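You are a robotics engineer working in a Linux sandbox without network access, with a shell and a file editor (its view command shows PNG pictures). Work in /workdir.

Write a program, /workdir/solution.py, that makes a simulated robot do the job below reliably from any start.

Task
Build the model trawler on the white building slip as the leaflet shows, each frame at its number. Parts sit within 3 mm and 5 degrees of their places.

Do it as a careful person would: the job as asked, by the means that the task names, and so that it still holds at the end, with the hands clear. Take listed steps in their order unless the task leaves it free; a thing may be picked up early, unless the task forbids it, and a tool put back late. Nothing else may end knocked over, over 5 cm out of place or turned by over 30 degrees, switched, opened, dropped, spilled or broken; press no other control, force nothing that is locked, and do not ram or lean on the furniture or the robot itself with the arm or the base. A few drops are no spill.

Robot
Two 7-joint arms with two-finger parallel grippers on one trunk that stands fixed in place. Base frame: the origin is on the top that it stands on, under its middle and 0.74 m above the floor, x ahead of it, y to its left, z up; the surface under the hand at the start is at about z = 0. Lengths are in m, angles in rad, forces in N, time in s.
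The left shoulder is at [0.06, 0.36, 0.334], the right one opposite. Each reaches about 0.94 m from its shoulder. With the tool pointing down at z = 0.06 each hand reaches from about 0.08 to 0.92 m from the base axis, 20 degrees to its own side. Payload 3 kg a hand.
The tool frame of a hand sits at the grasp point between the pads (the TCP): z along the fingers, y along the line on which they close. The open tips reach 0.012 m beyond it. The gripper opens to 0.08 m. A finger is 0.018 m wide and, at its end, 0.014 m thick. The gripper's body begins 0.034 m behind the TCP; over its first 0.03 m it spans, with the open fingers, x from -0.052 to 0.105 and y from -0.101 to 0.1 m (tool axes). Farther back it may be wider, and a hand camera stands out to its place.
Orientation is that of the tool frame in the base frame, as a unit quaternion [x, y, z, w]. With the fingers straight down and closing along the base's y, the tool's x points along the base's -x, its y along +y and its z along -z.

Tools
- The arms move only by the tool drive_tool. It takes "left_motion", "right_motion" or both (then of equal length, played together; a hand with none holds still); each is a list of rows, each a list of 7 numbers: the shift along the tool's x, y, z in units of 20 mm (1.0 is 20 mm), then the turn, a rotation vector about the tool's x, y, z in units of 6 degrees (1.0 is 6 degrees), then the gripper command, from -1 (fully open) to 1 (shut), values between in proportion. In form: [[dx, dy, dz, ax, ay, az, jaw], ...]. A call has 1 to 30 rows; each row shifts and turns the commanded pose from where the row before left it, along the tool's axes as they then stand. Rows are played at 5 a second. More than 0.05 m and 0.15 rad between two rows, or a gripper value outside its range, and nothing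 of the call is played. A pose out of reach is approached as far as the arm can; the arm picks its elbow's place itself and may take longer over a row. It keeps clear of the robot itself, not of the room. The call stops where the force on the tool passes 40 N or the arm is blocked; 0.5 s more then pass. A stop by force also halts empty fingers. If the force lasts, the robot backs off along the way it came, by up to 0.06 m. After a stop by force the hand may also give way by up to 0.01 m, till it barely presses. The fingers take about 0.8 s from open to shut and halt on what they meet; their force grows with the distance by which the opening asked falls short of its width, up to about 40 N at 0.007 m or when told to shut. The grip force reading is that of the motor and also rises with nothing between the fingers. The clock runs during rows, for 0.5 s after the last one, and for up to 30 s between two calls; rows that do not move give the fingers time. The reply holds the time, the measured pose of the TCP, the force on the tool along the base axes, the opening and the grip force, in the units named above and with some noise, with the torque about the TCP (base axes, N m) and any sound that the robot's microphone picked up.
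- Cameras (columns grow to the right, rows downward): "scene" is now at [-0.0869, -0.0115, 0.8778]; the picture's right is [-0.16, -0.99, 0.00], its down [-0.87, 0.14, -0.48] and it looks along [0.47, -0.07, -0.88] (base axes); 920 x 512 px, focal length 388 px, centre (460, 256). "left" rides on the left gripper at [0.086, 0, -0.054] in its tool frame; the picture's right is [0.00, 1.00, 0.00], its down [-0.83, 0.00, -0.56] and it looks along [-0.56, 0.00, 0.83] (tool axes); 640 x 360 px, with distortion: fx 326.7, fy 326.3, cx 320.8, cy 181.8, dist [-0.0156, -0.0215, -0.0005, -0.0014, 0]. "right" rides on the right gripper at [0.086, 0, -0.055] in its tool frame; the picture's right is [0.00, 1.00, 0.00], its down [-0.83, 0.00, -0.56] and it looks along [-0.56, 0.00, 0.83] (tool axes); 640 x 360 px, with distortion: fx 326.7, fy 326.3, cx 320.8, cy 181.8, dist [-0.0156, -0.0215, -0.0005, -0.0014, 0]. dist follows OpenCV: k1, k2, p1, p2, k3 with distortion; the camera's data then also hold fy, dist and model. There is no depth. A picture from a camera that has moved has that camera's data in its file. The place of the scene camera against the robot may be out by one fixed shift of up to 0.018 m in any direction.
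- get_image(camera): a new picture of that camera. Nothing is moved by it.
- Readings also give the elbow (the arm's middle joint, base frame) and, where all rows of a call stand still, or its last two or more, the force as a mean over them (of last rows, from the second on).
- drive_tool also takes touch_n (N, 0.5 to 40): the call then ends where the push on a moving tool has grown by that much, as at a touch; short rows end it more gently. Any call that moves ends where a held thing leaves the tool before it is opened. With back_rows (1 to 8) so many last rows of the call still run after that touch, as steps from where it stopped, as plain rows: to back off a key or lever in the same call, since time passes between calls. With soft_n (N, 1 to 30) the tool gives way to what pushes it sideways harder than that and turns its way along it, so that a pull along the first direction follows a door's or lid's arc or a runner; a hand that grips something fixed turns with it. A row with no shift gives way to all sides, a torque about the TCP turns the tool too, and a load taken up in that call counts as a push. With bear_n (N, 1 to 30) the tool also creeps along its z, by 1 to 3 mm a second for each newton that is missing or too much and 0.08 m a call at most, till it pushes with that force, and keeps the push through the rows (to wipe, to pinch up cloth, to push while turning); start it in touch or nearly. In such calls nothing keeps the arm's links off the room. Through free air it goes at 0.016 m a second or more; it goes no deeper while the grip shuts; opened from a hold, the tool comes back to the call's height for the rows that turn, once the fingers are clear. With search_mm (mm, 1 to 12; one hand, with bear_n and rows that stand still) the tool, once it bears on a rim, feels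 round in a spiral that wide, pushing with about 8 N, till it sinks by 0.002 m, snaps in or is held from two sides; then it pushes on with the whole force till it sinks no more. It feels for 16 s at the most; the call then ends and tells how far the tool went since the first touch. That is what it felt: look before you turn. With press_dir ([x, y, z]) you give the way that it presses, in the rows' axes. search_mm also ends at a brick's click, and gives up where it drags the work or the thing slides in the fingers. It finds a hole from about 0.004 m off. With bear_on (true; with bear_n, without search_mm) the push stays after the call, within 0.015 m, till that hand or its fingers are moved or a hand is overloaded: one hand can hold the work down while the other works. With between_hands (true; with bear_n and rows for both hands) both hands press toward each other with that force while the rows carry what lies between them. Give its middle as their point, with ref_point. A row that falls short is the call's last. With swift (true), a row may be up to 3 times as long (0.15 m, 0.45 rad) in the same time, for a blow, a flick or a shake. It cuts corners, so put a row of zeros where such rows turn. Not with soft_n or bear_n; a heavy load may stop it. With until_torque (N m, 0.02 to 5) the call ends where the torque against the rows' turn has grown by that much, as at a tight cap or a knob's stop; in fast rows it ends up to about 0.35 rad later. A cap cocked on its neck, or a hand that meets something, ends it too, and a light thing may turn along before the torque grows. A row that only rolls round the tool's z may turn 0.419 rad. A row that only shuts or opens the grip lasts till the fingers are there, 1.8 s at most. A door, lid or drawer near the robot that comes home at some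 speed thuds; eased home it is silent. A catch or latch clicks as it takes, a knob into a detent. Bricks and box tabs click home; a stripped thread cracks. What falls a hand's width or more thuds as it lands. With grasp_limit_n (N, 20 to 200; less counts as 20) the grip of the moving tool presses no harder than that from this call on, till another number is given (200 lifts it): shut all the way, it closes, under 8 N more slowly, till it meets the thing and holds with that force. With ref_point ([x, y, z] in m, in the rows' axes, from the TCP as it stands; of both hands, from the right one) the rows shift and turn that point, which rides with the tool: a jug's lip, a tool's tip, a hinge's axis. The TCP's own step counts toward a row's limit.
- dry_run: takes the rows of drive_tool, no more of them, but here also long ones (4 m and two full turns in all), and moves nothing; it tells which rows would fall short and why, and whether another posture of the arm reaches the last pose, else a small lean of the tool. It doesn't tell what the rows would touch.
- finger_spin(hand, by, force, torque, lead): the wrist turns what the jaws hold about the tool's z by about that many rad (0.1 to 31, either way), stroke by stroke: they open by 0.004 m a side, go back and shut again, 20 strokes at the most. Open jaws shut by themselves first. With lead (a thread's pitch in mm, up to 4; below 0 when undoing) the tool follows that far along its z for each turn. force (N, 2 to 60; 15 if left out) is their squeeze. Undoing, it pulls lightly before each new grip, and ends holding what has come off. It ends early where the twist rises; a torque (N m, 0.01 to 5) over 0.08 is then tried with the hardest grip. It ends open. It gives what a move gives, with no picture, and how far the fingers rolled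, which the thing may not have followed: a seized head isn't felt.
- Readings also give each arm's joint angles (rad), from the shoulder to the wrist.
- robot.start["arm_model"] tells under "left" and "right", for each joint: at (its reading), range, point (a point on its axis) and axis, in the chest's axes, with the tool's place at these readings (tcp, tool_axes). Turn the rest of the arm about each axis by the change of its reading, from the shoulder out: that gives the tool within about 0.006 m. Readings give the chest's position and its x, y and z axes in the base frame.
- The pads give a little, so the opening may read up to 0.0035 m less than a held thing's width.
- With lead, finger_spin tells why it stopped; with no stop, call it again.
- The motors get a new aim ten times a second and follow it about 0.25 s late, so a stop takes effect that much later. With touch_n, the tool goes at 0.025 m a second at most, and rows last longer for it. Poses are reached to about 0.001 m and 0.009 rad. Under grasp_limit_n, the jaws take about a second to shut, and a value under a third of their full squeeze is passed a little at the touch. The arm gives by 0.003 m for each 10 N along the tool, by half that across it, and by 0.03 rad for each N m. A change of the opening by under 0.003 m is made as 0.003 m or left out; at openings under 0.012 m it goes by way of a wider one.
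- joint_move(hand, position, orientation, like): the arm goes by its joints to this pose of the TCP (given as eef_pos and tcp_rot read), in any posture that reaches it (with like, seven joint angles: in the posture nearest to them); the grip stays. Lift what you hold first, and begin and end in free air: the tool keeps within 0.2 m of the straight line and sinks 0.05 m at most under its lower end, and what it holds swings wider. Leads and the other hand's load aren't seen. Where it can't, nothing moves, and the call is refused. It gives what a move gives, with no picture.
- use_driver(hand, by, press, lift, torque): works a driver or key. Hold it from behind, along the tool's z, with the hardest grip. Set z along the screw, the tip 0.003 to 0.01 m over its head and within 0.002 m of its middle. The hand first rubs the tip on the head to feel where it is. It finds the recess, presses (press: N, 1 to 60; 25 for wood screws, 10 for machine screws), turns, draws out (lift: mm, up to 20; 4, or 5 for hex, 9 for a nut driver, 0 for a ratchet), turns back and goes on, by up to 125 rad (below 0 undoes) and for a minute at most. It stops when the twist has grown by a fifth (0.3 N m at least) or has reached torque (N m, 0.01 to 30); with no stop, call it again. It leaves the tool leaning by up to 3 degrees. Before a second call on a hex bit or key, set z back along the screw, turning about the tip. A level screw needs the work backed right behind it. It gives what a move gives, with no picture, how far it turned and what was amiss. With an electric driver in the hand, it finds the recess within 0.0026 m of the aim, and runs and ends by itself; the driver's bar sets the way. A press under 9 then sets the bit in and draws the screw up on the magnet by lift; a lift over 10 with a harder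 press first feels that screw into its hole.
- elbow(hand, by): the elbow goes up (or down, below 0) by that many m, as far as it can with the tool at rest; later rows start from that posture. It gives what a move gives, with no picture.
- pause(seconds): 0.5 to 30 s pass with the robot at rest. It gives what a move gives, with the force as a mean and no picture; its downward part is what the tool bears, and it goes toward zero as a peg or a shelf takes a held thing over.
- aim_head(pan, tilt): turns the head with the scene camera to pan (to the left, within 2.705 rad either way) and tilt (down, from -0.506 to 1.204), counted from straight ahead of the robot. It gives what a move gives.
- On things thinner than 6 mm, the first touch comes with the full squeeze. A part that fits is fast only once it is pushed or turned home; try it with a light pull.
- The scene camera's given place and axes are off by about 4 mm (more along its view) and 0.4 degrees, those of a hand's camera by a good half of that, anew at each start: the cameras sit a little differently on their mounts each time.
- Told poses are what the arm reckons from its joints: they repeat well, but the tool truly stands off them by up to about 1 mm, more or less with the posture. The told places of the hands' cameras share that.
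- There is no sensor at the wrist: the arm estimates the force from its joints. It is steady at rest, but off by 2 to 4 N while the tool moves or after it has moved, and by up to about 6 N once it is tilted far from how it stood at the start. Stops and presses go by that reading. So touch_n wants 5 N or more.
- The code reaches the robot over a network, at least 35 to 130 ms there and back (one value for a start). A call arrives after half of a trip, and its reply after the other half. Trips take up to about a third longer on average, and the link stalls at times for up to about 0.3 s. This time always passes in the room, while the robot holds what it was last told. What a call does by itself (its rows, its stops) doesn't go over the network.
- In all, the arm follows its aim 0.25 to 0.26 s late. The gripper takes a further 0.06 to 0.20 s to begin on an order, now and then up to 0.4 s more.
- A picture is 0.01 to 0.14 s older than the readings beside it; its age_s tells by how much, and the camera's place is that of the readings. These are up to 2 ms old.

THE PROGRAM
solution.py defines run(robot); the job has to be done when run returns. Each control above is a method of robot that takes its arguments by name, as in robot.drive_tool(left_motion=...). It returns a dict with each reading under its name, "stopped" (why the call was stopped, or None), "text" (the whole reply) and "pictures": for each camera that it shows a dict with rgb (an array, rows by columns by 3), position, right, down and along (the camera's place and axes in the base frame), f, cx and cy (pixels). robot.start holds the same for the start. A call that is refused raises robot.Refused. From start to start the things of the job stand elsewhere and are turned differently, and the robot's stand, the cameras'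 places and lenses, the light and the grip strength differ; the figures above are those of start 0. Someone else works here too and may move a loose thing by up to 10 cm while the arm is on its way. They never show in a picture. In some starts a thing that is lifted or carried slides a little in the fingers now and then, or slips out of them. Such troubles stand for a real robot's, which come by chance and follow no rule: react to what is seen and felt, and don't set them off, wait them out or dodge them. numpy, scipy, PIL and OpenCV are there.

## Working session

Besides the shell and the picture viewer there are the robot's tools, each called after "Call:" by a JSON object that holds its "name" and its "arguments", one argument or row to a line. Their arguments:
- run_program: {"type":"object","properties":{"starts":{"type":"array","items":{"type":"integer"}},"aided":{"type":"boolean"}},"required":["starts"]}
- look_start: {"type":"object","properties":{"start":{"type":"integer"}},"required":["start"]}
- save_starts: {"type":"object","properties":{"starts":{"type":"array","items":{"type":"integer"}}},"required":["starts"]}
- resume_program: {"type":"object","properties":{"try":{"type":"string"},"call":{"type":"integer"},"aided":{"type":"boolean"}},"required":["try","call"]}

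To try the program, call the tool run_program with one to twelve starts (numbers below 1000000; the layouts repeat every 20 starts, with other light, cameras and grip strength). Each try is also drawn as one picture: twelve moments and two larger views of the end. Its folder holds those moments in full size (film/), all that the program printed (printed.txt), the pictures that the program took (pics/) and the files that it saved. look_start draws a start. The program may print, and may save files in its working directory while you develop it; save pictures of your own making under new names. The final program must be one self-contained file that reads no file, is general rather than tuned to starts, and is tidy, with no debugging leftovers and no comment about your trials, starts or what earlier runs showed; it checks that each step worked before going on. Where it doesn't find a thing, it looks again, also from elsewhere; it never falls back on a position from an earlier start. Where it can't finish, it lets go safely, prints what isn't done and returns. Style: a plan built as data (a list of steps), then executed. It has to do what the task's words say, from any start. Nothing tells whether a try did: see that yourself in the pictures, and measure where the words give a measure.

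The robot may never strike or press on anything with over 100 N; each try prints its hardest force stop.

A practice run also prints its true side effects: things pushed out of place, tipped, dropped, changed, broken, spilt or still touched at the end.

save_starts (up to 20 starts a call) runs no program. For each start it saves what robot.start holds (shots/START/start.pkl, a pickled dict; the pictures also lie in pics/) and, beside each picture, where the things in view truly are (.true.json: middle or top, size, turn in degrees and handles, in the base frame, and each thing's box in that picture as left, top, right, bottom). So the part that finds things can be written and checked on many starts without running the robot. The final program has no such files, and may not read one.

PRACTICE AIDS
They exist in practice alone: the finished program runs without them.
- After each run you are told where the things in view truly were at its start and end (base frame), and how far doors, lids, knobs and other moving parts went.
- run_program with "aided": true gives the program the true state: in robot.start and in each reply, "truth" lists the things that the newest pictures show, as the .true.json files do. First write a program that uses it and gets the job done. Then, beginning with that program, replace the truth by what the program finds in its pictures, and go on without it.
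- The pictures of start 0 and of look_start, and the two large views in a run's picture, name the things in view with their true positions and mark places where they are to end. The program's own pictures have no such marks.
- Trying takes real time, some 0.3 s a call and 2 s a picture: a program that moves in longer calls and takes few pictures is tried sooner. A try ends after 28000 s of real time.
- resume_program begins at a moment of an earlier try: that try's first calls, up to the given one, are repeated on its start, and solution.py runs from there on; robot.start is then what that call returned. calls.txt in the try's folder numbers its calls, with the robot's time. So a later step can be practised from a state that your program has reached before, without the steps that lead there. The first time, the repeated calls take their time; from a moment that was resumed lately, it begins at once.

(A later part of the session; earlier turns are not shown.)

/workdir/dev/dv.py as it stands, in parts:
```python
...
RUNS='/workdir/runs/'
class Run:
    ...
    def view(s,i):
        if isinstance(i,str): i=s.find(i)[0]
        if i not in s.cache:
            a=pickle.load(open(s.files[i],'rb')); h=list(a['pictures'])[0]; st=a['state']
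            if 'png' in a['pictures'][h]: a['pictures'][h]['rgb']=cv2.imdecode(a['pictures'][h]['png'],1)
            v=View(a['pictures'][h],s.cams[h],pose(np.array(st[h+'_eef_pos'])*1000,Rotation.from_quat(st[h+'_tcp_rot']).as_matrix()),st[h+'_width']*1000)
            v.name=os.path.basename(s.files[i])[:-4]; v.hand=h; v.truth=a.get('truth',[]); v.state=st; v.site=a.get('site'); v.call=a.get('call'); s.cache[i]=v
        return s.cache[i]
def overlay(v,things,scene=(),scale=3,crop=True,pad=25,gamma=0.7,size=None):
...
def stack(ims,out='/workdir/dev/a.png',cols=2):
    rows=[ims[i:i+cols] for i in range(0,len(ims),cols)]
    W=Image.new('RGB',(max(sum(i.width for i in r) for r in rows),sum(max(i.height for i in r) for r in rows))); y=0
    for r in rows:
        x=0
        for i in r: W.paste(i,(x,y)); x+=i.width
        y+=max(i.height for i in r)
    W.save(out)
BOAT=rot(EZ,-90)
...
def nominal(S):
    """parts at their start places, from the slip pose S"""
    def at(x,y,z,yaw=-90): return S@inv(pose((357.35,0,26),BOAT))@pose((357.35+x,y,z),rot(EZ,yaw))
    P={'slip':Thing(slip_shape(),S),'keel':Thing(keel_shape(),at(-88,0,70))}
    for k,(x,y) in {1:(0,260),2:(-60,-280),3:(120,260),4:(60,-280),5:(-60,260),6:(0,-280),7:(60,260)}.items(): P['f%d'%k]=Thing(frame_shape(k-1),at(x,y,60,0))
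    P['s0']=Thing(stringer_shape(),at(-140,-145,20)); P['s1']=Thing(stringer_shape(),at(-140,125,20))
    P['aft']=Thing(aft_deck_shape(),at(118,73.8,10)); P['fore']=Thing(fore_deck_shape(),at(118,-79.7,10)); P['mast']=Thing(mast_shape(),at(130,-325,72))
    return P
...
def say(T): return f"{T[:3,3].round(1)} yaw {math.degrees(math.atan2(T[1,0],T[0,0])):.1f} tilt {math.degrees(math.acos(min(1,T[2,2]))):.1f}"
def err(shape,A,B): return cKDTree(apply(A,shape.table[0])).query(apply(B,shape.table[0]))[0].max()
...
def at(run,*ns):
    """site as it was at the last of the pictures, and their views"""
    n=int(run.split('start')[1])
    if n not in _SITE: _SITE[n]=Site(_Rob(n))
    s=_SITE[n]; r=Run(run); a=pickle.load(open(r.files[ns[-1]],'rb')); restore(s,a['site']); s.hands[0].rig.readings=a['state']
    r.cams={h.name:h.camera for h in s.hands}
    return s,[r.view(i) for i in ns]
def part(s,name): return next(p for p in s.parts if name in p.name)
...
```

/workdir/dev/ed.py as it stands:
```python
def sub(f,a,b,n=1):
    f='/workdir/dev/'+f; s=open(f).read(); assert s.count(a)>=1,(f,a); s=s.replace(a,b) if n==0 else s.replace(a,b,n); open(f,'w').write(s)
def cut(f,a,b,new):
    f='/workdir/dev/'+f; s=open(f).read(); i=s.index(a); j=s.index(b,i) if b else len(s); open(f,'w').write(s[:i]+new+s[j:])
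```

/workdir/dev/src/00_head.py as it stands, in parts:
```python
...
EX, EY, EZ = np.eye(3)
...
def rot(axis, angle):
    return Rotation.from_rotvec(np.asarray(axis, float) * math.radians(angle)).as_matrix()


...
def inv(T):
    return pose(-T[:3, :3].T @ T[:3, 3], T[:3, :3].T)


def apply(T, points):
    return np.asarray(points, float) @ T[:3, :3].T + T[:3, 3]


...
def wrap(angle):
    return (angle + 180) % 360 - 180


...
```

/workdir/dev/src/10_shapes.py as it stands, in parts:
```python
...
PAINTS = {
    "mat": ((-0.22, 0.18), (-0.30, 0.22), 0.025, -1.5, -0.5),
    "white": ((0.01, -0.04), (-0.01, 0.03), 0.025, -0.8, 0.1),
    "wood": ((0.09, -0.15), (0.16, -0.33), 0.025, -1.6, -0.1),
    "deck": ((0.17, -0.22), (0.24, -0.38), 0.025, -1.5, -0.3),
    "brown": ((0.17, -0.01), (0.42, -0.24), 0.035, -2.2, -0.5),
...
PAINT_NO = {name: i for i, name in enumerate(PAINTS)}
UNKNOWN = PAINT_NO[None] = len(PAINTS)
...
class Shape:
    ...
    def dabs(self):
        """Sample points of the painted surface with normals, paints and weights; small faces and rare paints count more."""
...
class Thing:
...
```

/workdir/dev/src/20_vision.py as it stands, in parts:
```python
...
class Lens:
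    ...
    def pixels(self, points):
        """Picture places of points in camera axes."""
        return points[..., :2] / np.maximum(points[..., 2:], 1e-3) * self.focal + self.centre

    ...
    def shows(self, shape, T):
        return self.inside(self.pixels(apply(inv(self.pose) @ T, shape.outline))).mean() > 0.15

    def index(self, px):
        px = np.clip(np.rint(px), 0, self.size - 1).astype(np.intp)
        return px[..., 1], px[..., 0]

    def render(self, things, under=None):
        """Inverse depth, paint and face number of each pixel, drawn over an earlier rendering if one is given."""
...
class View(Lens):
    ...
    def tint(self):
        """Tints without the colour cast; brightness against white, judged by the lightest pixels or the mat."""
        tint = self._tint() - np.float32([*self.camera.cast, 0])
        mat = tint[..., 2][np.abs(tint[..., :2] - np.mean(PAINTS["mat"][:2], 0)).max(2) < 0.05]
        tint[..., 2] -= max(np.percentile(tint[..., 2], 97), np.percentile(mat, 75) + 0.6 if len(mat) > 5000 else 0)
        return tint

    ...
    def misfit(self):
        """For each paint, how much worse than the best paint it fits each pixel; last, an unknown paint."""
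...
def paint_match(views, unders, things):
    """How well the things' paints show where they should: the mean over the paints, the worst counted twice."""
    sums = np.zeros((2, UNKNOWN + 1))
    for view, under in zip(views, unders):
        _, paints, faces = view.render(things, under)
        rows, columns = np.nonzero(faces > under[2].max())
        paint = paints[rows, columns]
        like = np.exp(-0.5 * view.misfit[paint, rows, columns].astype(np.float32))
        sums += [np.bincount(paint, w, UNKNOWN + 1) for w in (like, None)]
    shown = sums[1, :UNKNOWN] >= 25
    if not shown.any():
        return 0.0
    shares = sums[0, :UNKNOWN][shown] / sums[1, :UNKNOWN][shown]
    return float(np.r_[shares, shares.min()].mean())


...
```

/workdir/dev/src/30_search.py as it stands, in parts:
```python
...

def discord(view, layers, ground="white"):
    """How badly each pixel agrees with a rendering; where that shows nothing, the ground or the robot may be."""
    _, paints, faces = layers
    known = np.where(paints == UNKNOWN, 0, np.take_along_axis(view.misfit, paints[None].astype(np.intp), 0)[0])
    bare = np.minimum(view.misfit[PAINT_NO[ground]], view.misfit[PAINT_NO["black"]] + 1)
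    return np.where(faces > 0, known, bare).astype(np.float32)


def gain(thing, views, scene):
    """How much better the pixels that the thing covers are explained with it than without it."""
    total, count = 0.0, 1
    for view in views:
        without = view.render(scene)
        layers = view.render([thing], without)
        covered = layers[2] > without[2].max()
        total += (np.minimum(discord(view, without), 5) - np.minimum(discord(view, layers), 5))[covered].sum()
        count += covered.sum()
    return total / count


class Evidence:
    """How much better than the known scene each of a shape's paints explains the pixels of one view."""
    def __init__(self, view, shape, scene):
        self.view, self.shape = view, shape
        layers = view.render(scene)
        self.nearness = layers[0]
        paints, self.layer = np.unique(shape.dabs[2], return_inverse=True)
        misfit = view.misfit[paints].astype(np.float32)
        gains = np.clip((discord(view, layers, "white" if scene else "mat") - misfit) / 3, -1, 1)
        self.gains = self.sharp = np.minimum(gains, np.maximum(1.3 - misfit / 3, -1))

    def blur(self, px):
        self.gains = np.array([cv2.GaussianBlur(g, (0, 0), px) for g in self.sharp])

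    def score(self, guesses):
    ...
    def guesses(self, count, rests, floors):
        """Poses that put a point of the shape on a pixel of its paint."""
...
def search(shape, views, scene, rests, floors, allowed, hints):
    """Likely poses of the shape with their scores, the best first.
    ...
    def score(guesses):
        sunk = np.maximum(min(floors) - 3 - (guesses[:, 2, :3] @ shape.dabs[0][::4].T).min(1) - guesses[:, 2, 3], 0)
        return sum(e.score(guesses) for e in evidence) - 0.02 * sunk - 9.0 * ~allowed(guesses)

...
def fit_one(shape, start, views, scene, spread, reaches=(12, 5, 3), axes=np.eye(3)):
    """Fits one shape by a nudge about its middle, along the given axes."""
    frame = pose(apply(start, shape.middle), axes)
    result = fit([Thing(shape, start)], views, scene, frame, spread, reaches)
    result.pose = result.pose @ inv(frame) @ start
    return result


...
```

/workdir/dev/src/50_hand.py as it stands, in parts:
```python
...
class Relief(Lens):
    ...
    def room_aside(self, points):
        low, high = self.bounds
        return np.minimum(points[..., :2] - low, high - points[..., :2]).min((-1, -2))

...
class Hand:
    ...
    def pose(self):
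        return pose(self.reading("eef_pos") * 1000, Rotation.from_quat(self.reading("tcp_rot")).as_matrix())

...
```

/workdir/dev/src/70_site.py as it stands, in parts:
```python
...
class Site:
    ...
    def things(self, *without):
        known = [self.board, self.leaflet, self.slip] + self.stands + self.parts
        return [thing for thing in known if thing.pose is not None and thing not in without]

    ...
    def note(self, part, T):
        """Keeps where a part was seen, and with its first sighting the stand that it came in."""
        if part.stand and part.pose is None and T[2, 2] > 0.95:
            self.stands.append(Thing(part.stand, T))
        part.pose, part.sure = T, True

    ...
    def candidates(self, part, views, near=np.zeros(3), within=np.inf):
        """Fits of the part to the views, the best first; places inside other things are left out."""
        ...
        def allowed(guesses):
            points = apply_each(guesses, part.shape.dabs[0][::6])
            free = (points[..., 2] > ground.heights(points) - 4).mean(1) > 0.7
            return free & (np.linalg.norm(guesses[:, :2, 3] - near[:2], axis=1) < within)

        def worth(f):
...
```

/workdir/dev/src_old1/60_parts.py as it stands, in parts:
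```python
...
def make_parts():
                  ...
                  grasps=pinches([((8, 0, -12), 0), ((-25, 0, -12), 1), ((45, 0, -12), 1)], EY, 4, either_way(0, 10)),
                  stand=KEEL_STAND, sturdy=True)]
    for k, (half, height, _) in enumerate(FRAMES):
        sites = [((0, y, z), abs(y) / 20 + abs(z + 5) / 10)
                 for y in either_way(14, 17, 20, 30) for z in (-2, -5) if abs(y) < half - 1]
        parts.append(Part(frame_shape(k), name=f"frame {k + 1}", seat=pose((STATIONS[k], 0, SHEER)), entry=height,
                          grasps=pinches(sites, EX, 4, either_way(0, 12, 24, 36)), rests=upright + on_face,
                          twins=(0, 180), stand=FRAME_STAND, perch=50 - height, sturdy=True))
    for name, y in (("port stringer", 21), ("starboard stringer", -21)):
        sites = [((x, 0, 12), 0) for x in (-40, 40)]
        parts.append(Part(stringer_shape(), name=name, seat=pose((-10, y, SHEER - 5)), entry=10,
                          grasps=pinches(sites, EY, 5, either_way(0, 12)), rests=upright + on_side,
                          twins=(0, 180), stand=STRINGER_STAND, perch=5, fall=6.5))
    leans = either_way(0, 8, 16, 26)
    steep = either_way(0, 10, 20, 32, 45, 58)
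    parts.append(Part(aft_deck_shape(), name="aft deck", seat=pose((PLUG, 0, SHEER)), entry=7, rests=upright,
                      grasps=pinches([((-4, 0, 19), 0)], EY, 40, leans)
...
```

View /workdir/dev/a.png

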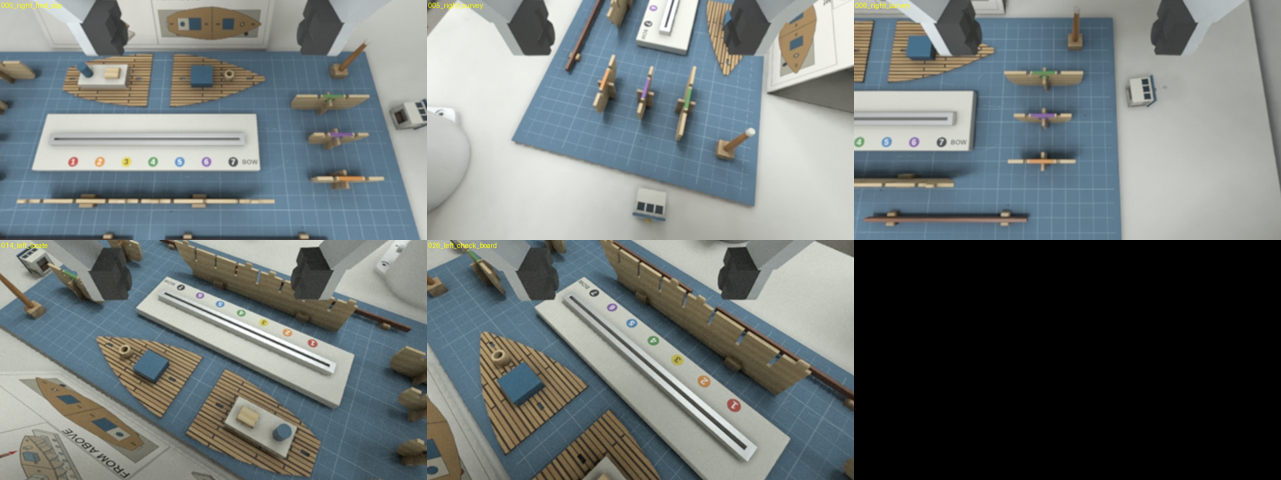

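```bash
cd /workdir/dev; export OMP_NUM_THREADS=1 OPENBLAS_NUM_THREADS=1; cat > y4.py <<'EOF'
from dv import *
s,vs=at('013_start3',*range(14)); w=part(s,'wheel'); R=rot(EZ,95)@rot(EY,-86); T=pose(np.array([401,-327,20])-2*R[:,2],R)
vs=[vs[i] for i in (0,2,5,6,8,11,12)]; sc=s.things(w)
f=fit_one(w.shape,T,vs,sc,(3,3,1,3,3,4)); print(say(f.pose),f.support,f.match,f.points,gain(Thing(w.shape,f.pose),vs,sc))
E=[Evidence(v,w.shape,sc) for v in vs]
for b in (2.5,1.5,0.7):
    for e in E: e.blur(b)
    print(b,np.array([e.score(f.pose[None])[0] for e in E])*100)
for g,x in search(w.shape,vs,sc,w.rests,[0,10,10,10],anywhere,()): print(say(g),x)
print(np.bincount(w.shape.dabs[2],w.shape.dabs[3])[np.unique(w.shape.dabs[2])],[list(PAINTS)[i] for i in np.unique(w.shape.dabs[2])])
ims=[]
for i in (2,3):
    v=vs[i]; c=v.pixels(apply(inv(v.pose),T[:3,3])).astype(int); lo=np.maximum(c-40,0); hi=np.minimum(c+40,v.size)
    ims.append(overlay(v,[Thing(w.shape,f.pose)],sc,crop=(*lo,*hi),scale=2.5))
    for g in E[i].sharp: ims.append(Image.fromarray(np.uint8(g[lo[1]:hi[1],lo[0]:hi[0]]*127+128)).resize(ims[-1].size,0).rotate(180).convert('RGB'))
stack(ims,cols=6)
EOF
python3 y4.py
```

```text
[ 400.9 -325.3   20.7] yaw 90.5 tilt 85.8 0.6453487206073691 0.4193523599570959 417 0.1708781153332396
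2.5 [-4.73  0.    0.12 -4.96  0.    0.    0.  ]
1.5 [-3.47  0.    2.09 -3.3   0.    0.    0.  ]
0.7 [-2.6   0.    3.41 -1.69  0.    0.    0.  ]
[590.2  48.4  28.4] yaw 14.8 tilt 174.9 0.12769633106304407
[592.   54.1  29.4] yaw -158.8 tilt 158.3 0.09159927151724864
[589.6  44.7  22.8] yaw 95.0 tilt 89.5 0.0797627329947907
[592.1  46.7  28.2] yaw -67.1 tilt 103.4 0.07579313258417532
[588.9  50.1  26.9] yaw -167.6 tilt 170.2 0.07390053625594317
[0.38 0.29 0.06 0.14 0.13] ['white', 'navy', 'brass', 'glass', 'door']
```

View /workdir/dev/a.png

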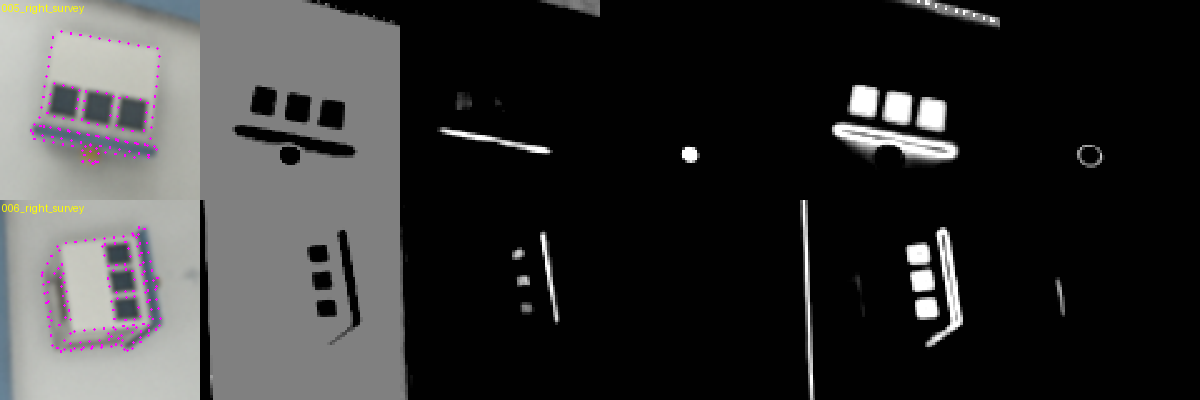

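```bash
cd /workdir/dev; export OMP_NUM_THREADS=1 OPENBLAS_NUM_THREADS=1; cat > b1.py <<'EOF'
"""survey benchmark on recorded pictures: b1.py pattern [part]"""
from dv import *
import dv
def truth_parts(s,vs):
    tr={t['name']:t for v in vs for t in v.truth if t['centre'][2]<0.3}
    P=nominal(pose((357.35,tr['building slip']['centre'][1]*1000,26),BOAT)); w=tr['trawler wheelhouse']
    return P,w
KEY={'keel':'keel','aft deck':'aft','fore deck':'fore','mast':'mast'}
def error(p,T,P,w):
    if p.name=='wheelhouse': return max(np.linalg.norm(apply(T,p.shape.middle)-np.array(w['centre'])*1000),abs(wrap(math.degrees(math.atan2(T[1,0],T[0,0]))-w['yaw']))/3*(w.get('tilt',0)<45))
    ks=['s0','s1'] if 'stringer' in p.name else ['f'+p.name[-1]] if 'frame' in p.name else [KEY[p.name]]
    return min(err(p.shape,T,P[k].pose) for k in ks)
if __name__=='__main__':
  for run in sorted(r for pat in sys.argv[1].split(',') for r in glob.glob(RUNS+pat)):
    run=run.split('/')[-1]; s,vs=at(run,*range(14)); P,w=truth_parts(s,vs[:13]); vs=[vs[i] for i in (0,2,5,6,8,11,12)]; out=[]; t=time.time()
    only=[p for p in s.parts if len(sys.argv)<3 or any(k in p.name for k in sys.argv[2:])]
    for p in only: p.pose=None
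    s.stands=[x for x in s.stands if min([np.linalg.norm(x.pose[:3,3]-p.pose[:3,3]) for p in s.parts if p.pose is not None],default=99)<5]
    for p in sorted(only,key=lambda p:-p.shape.radius):
        F=s.candidates(p,vs)
        out.append(p.name[0]+p.name[-1]+':'+' '.join(f"{'*' if error(p,f.pose,P,w)>4 else ''}(s{f.support:.2f} m{f.match:.2f} n{f.points} g{gain(Thing(p.shape,f.pose),vs,s.things(p)):.1f} e{error(p,f.pose,P,w):.1f})" for k,f in enumerate(F) if k==0 or error(p,f.pose,P,w)>25 and f.merit>0.3))
        if F and F[0].sound: s.note(p,F[0].pose)
    print(run,'leaf',s.leaflet.pose[:3,3].round() if s.leaflet.pose is not None else None,' '.join(out),f'{time.time()-t:.0f}s',flush=True)
EOF
python3 b1.py '011*,013*' wheel
```

```text
011_start1 leaf [544. -10.   1.] we:(s0.60 m0.51 n338 g3.7 e0.5) *(s0.53 m0.34 n327 g3.3 e30.1) 4s
011_start13 leaf [545. -70.   1.] we:(s0.83 m0.68 n180 g3.5 e0.6) 3s
011_start16 leaf [544.  39.   1.] we:(s0.48 m0.50 n369 g3.0 e0.6) 4s
011_start5 leaf [545.  19.   1.] we:(s0.63 m0.54 n349 g3.6 e0.7) 4s
013_start0 leaf [550.  -3.   1.] we:(s0.64 m0.62 n367 g2.5 e2.0) 4s
013_start13 leaf [550. -69.   1.] we:(s0.77 m0.64 n167 g3.1 e3.0) *(s0.62 m0.40 n127 g3.1 e59.8) 3s
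013_start15 leaf [544. -61.   1.] we:(s0.79 m0.50 n234 g3.9 e0.6) 3s
013_start16 leaf [544.  40.   2.] we:*(s0.62 m0.55 n234 g3.1 e4.2) 4s
013_start17 leaf [544.  90.   1.] we:(s0.69 m0.53 n337 g3.6 e1.4) 4s
013_start2 leaf [544.  90.   1.] we:(s0.62 m0.71 n371 g2.9 e1.6) 4s
013_start3 leaf [550. 106.   1.] we: 2s
013_start4 leaf [544.  90.   1.] we:(s0.67 m0.47 n316 g3.4 e0.5) *(s0.52 m0.45 n217 g3.2 e59.0) 4s
```

```bash
cd /workdir/dev; export OMP_NUM_THREADS=1 OPENBLAS_NUM_THREADS=1; cat > y5.py <<'EOF'
from b1 import *
names=list(PAINTS); data={}
for run in sorted(glob.glob(RUNS+'01[13]*')):
    run=run.split('/')[-1]; s,vs=at(run,*range(14)); P,w=truth_parts(s,vs[:13]); p=part(s,'wheel'); vs=vs[:13]
    R=rot(EZ,w['yaw'])@rot(EY,-w.get('tilt',0)); T=p.pose if p.pose is not None else pose(np.array(w['centre'])*1000-2*R[:,2],R)
    if run=='013_start13': continue
    vs=[v for v in vs if v.shows(p.shape,T)]; sc=s.things(p); f=fit_one(p.shape,T,vs,sc,(2,2,1,2,2,3)); out=''
    for k in ('white','navy','brass','glass','door'):
        L=[];D=[]
        for v in vs:
            u=v.render(sc); l=v.render([Thing(p.shape,f.pose)],u); m=(l[2]>u[2].max())&(l[1]==PAINT_NO[k]); L+=list(np.exp(-0.5*v.misfit[PAINT_NO[k]][m].astype(float))); D+=list(v.tint[m])
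        if len(L)>=20: out+=f" {k[:2]} {np.mean(L):.2f}/{len(L)}"+(str(np.median(D,0)) if k in('glass','door','white') else '')
    print(run[2:],out)
EOF
python3 y5.py
```

```text
1_start1  wh 0.62/1679[-0.02  0.01 -0.71] na 0.92/4344 br 0.28/124 gl 0.69/344[-0.15  0.09 -1.62] do 0.33/704[ 0.22 -0.04 -1.63]
1_start13  wh 0.91/545[ 0.   -0.03 -0.72] na 0.86/3814 br 0.51/88 gl 0.65/200[-0.1   0.04 -1.7 ]
1_start16  wh 0.67/1143[-0.01 -0.01 -0.9 ] na 0.82/4198 br 0.23/137 gl 0.77/292[-0.06  0.03 -1.22] do 0.26/372[ 0.15 -0.04 -1.48]
1_start5  wh 0.81/793[-0.01  0.   -0.63] na 0.87/5244 br 0.23/124 gl 0.72/272[-0.08  0.05 -1.04] do 0.41/361[ 0.09 -0.02 -1.41]
3_start0  wh 0.92/1602[-0.   -0.01 -0.56] na 0.82/3022 br 0.29/126 gl 0.70/568[-0.12  0.07 -1.37] do 0.67/419[ 0.12 -0.1  -1.6 ]
3_start15  wh 0.77/497[-0.03  0.01 -0.73] na 0.94/3726 br 0.35/86 gl 0.89/68[-0.08  0.04 -0.93] do 0.02/90[-0.1   0.13 -1.41]
3_start16  wh 0.70/877[-0.01 -0.01 -0.76] na 0.83/2869 br 0.29/98 gl 0.81/142[-0.06  0.04 -1.62] do 0.42/358[ 0.19 -0.05 -1.66]
3_start17  wh 0.79/688[-0.02  0.01 -0.65] na 0.88/5773 br 0.27/133 gl 0.69/143[-0.11  0.07 -1.12] do 0.35/219[ 0.08 -0.02 -1.57]
3_start2  wh 0.84/1428[ 0.01 -0.03 -0.82] na 0.84/4910 br 0.49/159 gl 0.68/457[-0.02 -0.   -1.42] do 0.88/478[ 0.14 -0.11 -1.54]
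3_start3  wh 0.99/3581[ 0.   -0.02 -0.32] na 0.14/721 br 0.45/61 gl 0.73/1195[-0.06  0.02 -1.12] do 0.11/141[ 0.02 -0.03 -0.71]
3_start4  wh 0.82/1294[-0.01  0.   -0.4 ] na 0.89/5264 br 0.47/146 gl 0.50/527[-0.2   0.12 -1.52] do 0.06/31[-0.   -0.01 -0.61]
```

```bash
cd /workdir/dev; export OMP_NUM_THREADS=1 OPENBLAS_NUM_THREADS=1; python3 - <<'EOF'
from ed import *
sub('src/20_vision.py','''        like = np.exp(-0.5 * view.misfit[paint, rows, columns].astype(np.float32))
''','''        around = view.index(np.c_[columns, rows] + np.array([[(0, 0)], [(1, 0)], [(-1, 0)], [(0, 1)], [(0, -1)]]))
        like = np.exp(-0.5 * view.misfit[(paint, *around)].astype(np.float32).min(0))
''')
f='src/30_search.py'
sub(f,"np.array([cv2.GaussianBlur(g, (0, 0), px) for g in self.sharp])","np.array([cv2.GaussianBlur((g + cv2.dilate(g, np.ones((1 + 2 * round(px),) * 2))) / 2, (0, 0), px)\n                               for g in self.sharp])")
cut(f,"def discord(view","def gain(",'''def discord(view, layers, bare):
    """How badly each pixel agrees with a rendering; `bare` is that figure where the rendering shows nothing."""
    _, paints, faces = layers
    known = np.where(paints == UNKNOWN, 0, np.take_along_axis(view.misfit, paints[None].astype(np.intp), 0)[0])
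    return np.where(faces > 0, known, bare).astype(np.float32)


''')
sub(f,'''        total += (np.minimum(discord(view, without), 5) - np.minimum(discord(view, layers), 5))[covered].sum()
''','''        before, after = (np.minimum(discord(view, x, view.misfit[PAINT_NO["white"]]), 5) for x in (without, layers))
        total += (before - after)[covered].sum()
''')
sub(f,'''        gains = np.clip((discord(view, layers, "white" if scene else "mat") - misfit) / 3, -1, 1)
''','''        table_or_robot = np.minimum(view.misfit[PAINT_NO["white" if scene else "mat"]], view.misfit[PAINT_NO["black"]] + 1)
        gains = np.clip((discord(view, layers, table_or_robot) - misfit) / 3, -1, 1)
''')
f='src/70_site.py'
sub(f,'''            return free & (np.linalg.norm(guesses[:, :2, 3] - near[:2], axis=1) < within)
''','''            places = guesses[:, :2, 3]
            for hand in self.hands:
                from_foot = places - hand.arm.shoulder[:2]
                free &= (from_foot[:, 0] > 20) & (np.linalg.norm(from_foot, axis=1) > 115)
            return free & (ground.room_aside(points) > 0) & (np.linalg.norm(places - near[:2], axis=1) < within)
''')
EOF
python3 b1.py '011*,013*' wheel
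```

```text
011_start1 leaf [544. -10.   1.] we:(s0.60 m0.72 n348 g3.6 e0.8) *(s0.50 m0.41 n337 g3.2 e30.3) 4s
011_start13 leaf [545. -70.   1.] we:(s0.79 m0.87 n182 g3.6 e0.7) *(s0.73 m0.44 n147 g3.5 e60.0) *(s0.73 m0.44 n148 g3.4 e60.0) 4s
011_start16 leaf [544.  39.   1.] we:(s0.48 m0.67 n368 g3.1 e0.6) 4s
011_start5 leaf [545.  19.   1.] we:(s0.64 m0.74 n351 g3.7 e0.6) *(s0.51 m0.36 n334 g3.3 e59.9) *(s0.45 m0.45 n276 g3.5 e30.4) 4s
013_start0 leaf [550.  -3.   1.] we:(s0.66 m0.80 n377 g2.6 e1.5) 4s
013_start13 leaf [550. -69.   1.] we:(s0.77 m0.85 n161 g3.3 e3.2) 3s
013_start15 leaf [544. -61.   1.] we:(s0.79 m0.61 n236 g3.9 e0.6) *(s0.71 m0.48 n232 g3.7 e59.5) 3s
013_start16 leaf [544.  40.   2.] we:*(s0.62 m0.75 n234 g3.1 e4.4) 3s
013_start17 leaf [544.  90.   1.] we:(s0.69 m0.72 n341 g3.6 e1.4) *(s0.48 m0.44 n330 g3.3 e30.2) 4s
013_start2 leaf [544.  90.   1.] we:(s0.67 m0.88 n375 g3.1 e1.5) 4s
013_start3 leaf [550. 106.   1.] we:(s0.65 m0.53 n407 g0.4 e1.6) 3s
013_start4 leaf [544.  90.   1.] we:(s0.64 m0.59 n318 g3.4 e0.6) *(s0.52 m0.48 n220 g3.2 e58.7) *(s0.49 m0.47 n219 g3.2 e59.2) 4s
```

```bash
cd /workdir/dev; export OMP_NUM_THREADS=1 OPENBLAS_NUM_THREADS=1; cat > b2.py <<'EOF'
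"""worst true figures and best false figures over surveys"""
from b1 import *
T={};Fa={}
for run in sorted(r for pat in sys.argv[1].split(',') for r in glob.glob(RUNS+pat)):
    run=run.split('/')[-1]; s,vs=at(run,*range(14)); P,w=truth_parts(s,vs[:13]); vs=[vs[i] for i in (0,2,5,6,8,11,12)]
    for p in s.parts: p.pose=None
    s.stands=[]
    for p in sorted(s.parts,key=lambda p:-p.shape.radius):
        F=s.candidates(p,vs); e=error(p,F[0].pose,P,w) if F else 999
        if F and F[0].sound: s.note(p,F[0].pose)
        if e>2.5 or not F[0].sound: print(run,p.name,'BAD',round(e,1),F and (round(F[0].support,2),round(F[0].match,2),F[0].points,say(F[0].pose)),flush=True)
        else: T.setdefault(p.name,[]).append((F[0].support,F[0].match,e))
    for p in s.parts:
        if p.name in('frame 7','frame 2','frame 5','mast','wheelhouse','port stringer'):
            for f in s.candidates(replace(p),vs[:3])[:1]:
                if f.merit>0.25 and f.points>=30: print('   false',run,p.name,f"s{f.support:.2f} m{f.match:.2f} n{f.points} g{gain(Thing(p.shape,f.pose),vs[:3],s.things()):.1f}",say(f.pose),flush=True)
for k,v in T.items(): v=np.array(v); print(k,'min s,m',v.min(0)[:2],'max e',v.max(0)[2].round(1))
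EOF
(timeout 570 python3 b2.py '011*,013_start[02]' > /tmp/b2a.txt 2>&1 &); timeout 570 python3 b2.py '013_start[34],013_start1*'; sleep 20; cat /tmp/b2a.txt
```

```text
013_start13 port stringer BAD 5.7 (0.56, 0.93, 430, '[ 215.8 -245.8   15.1] yaw -89.3 tilt 0.0')
013_start13 frame 3 BAD 2.8 (0.68, 0.95, 318, '[478.7 160.2  58.1] yaw 0.7 tilt 0.1')
   false 013_start13 mast s0.56 m0.90 n41 g3.0 [476.7 -80.  147.5] yaw 33.9 tilt 45.9
013_start15 keel BAD 200.7 (0.12, 0.36, 1553, '[482.3 -24.8  12. ] yaw -92.4 tilt 90.0')
013_start15 frame 4 BAD 542.6 (0.49, 0.38, 417, '[477.3 209.3  60.1] yaw 179.9 tilt 0.0')
013_start15 frame 2 BAD 370.9 (0.31, 0.47, 585, '[268.8  39.8  54. ] yaw 0.5 tilt 0.0')
013_start15 frame 7 BAD 375.7 (0.28, 0.56, 341, '[ 275.2 -151.2   14.7] yaw 172.8 tilt 130.9')
   false 013_start15 frame 2 s0.31 m0.47 n284 g4.2 [269.   41.8  54. ] yaw 0.5 tilt 0.0
   false 013_start15 mast s0.44 m0.88 n38 g2.9 [476.7 -74.3 143.6] yaw -160.7 tilt 46.7
013_start16 starboard stringer BAD 6.7 (0.38, 0.69, 443, '[214.1 -95.1  17.6] yaw -90.0 tilt 90.0')
013_start16 frame 4 BAD 5.5 (0.71, 0.96, 446, '[ 416.2 -230.2   63.3] yaw -1.0 tilt 2.0')
013_start16 frame 3 BAD 3.3 (0.59, 0.88, 235, '[477.  307.6  58. ] yaw -0.5 tilt 0.1')
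013_start16 mast BAD 6.6 (0.56, 0.86, 202, '[ 484.  -274.7   77.3] yaw 120.1 tilt 0.8')
013_start16 wheelhouse BAD 4.3 (0.62, 0.75, 236, '[ 533.3 -281.9   30.6] yaw -114.9 tilt 1.3')
   false 013_start16 port stringer s0.62 m0.81 n71 g2.2 [214.1 -95.4  20.8] yaw 90.1 tilt 66.5
013_start17 keel BAD 214.2 (0.13, 0.39, 1595, '[495.3  59.4  12. ] yaw -92.1 tilt 90.0')
013_start17 port stringer BAD 5.4 (0.64, 0.96, 428, '[215.8 -46.1  15.2] yaw -89.7 tilt 0.0')
013_start17 frame 5 BAD 176.1 (0.31, 0.33, 644, '[270.  186.2  60. ] yaw -179.2 tilt 0.0')
013_start17 frame 2 BAD 366.7 (0.32, 0.46, 619, '[270.3 185.7  60. ] yaw -179.8 tilt 0.0')
013_start17 frame 1 BAD 336.3 (0.24, 0.34, 412, '[270.2  36.   36. ] yaw -0.5 tilt 0.0')
013_start17 frame 7 BAD 379.0 (0.33, 0.63, 330, '[272.7  -8.9  13.5] yaw -5.2 tilt 117.6')
   false 013_start17 frame 2 s0.36 m0.48 n325 g4.3 [269.2 165.6  54. ] yaw 0.2 tilt 0.0
013_start3 keel BAD 187.8 (0.14, 0.37, 1806, '[441.4 124.5  12. ] yaw -87.7 tilt 90.0')
013_start3 starboard stringer BAD 5.8 (0.6, 0.94, 427, '[215.3 -46.2  15.1] yaw -89.6 tilt 0.0')
013_start3 frame 5 BAD 177.7 (0.28, 0.33, 629, '[269.2 184.6  58. ] yaw -180.0 tilt 0.0')
013_start3 frame 2 BAD 368.6 (0.31, 0.45, 592, '[269.3 187.5  54. ] yaw -179.4 tilt 0.0')
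013_start3 frame 1 BAD 210.0 (0.26, 0.31, 405, '[274.7 168.4  10.2] yaw -179.0 tilt 150.8')
013_start3 wheelhouse BAD 999 []
013_start3 frame 7 BAD 387.8 (0.23, 0.8, 278, '[277.9   3.1   0.9] yaw -8.4 tilt 150.6')
   false 013_start3 wheelhouse s0.62 m0.56 n258 g0.5 [ 401.  -325.2   20.3] yaw 95.3 tilt 86.0
   false 013_start3 mast s0.91 m0.97 n60 g1.4 [305.1 -19.6 146.8] yaw 78.2 tilt 10.7
013_start4 starboard stringer BAD 5.6 (0.46, 0.69, 502, '[218.7 -45.4  20.6] yaw -90.0 tilt 76.6')
   false 013_start4 frame 7 s0.46 m0.79 n33 g0.8 [301.  344.1  56. ] yaw -4.2 tilt 0.0
   false 013_start4 mast s0.89 m0.92 n44 g0.4 [305.7 -20.5 142.8] yaw 136.1 tilt 11.2
keel min s,m [0.68 0.98] max e 1.3
starboard stringer min s,m [0.74 0.92] max e 1.7
fore deck min s,m [0.6  0.89] max e 1.0
aft deck min s,m [0.66 0.88] max e 0.9
frame 4 min s,m [0.74 0.97] max e 2.1
frame 5 min s,m [0.58 0.81] max e 1.2
frame 2 min s,m [0.51 0.9 ] max e 1.7
mast min s,m [0.49 0.82] max e 1.8
frame 6 min s,m [0.55 0.9 ] max e 2.2
frame 1 min s,m [0.57 0.83] max e 1.0
wheelhouse min s,m [0.65 0.59] max e 1.9
frame 7 min s,m [0.49 0.55] max e 2.3
port stringer min s,m [0.68 0.91] max e 1.3
frame 3 min s,m [0.64 0.88] max e 1.9
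011_start1 keel BAD 188.3 (0.14, 0.36, 1780, '[434.4  66.8  12. ] yaw -90.1 tilt 90.0')
011_start1 frame 2 BAD 210.7 (0.31, 0.45, 597, '[268.6 -71.4  54. ] yaw -179.8 tilt 0.0')
011_start1 frame 7 BAD 358.9 (0.23, 0.6, 287, '[280.4 -84.8  16.4] yaw -161.8 tilt 92.2')
   false 011_start1 frame 2 s0.32 m0.46 n218 g4.0 [269.6  72.9  43.9] yaw 0.2 tilt 0.0
011_start13 keel BAD 204.8 (0.13, 0.39, 1635, '[486.7 -74.2  12. ] yaw -92.5 tilt 90.0')
011_start13 frame 3 BAD 2.8 (0.67, 0.95, 400, '[478.9 160.   58.1] yaw 0.5 tilt 0.1')
011_start13 frame 2 BAD 185.1 (0.29, 0.46, 598, '[ 268.9 -197.1   54. ] yaw 1.4 tilt 0.0')
011_start13 frame 7 BAD 378.5 (0.26, 0.64, 325, '[ 275.1 -209.7   15.5] yaw -176.7 tilt 107.1')
   false 011_start13 frame 7 s0.60 m0.65 n154 g3.4 [417.6 160.1  60.1] yaw 0.4 tilt 0.0
011_start16 keel BAD 204.5 (0.11, 0.39, 1670, '[486.6  67.6  12. ] yaw -94.0 tilt 90.0')
011_start16 frame 2 BAD 371.4 (0.34, 0.46, 590, '[269.  140.2  54. ] yaw -179.6 tilt 0.0')
011_start16 frame 7 BAD 240.6 (0.33, 0.57, 332, '[275.9 100.7  13.2] yaw 2.6 tilt 105.9')
   false 011_start16 frame 2 s0.37 m0.46 n299 g4.2 [268.8 137.   54. ] yaw -0.1 tilt 0.0
   false 011_start16 frame 5 s0.39 m0.33 n314 g4.1 [268.8 128.6  60. ] yaw 179.7 tilt 0.0
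011_start5 keel BAD 198.4 (0.13, 0.36, 1414, '[443.4 123.5  12. ] yaw -84.1 tilt 90.0')
011_start5 frame 5 BAD 182.7 (0.27, 0.33, 653, '[269.9 179.4  60. ] yaw -179.7 tilt 0.0')
011_start5 frame 2 BAD 211.9 (0.31, 0.44, 604, '[270.5  30.3  60. ] yaw -178.5 tilt 0.0')
011_start5 frame 7 BAD 354.3 (0.34, 0.67, 289, '[275.7  26.4   9. ] yaw 10.5 tilt 136.8')
013_start0 keel BAD 188.4 (0.14, 0.36, 1832, '[441.8  25.4  12. ] yaw -87.7 tilt 90.0')
013_start0 frame 2 BAD 183.5 (0.29, 0.44, 501, '[269.  -99.5  44. ] yaw -0.2 tilt 0.0')
013_start0 frame 7 BAD 379.5 (0.3, 0.59, 367, '[ 277.6 -106.3   10. ] yaw -177.4 tilt 119.5')
   false 013_start0 frame 2 s0.37 m0.44 n228 g4.1 [269.5  91.3  43.9] yaw -179.2 tilt 0.0
   false 013_start0 frame 5 s0.38 m0.33 n268 g4.0 [269.2  91.4  58. ] yaw -179.8 tilt 0.0
   false 013_start0 frame 7 s0.59 m0.71 n152 g3.5 [417.3 260.1  60.2] yaw 179.7 tilt 0.0
013_start2 starboard stringer BAD 6.3 (0.53, 0.92, 418, '[214.6 -45.2  15.1] yaw -89.4 tilt 0.0')
port stringer min s,m [0.69 0.93] max e 1.6
starboard stringer min s,m [0.64 0.91] max e 1.2
fore deck min s,m [0.63 0.89] max e 1.2
aft deck min s,m [0.64 0.87] max e 1.5
frame 4 min s,m [0.6  0.95] max e 1.7
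frame 3 min s,m [0.61 0.92] max e 2.0
frame 5 min s,m [0.55 0.78] max e 1.1
mast min s,m [0.46 0.84] max e 1.6
frame 6 min s,m [0.5  0.89] max e 0.8
frame 1 min s,m [0.47 0.84] max e 1.5
wheelhouse min s,m [0.48 0.67] max e 1.4
keel min s,m [0.72 0.98] max e 1.1
frame 2 min s,m [0.63 0.92] max e 1.0
frame 7 min s,m [0.6  0.71] max e 0.8
```

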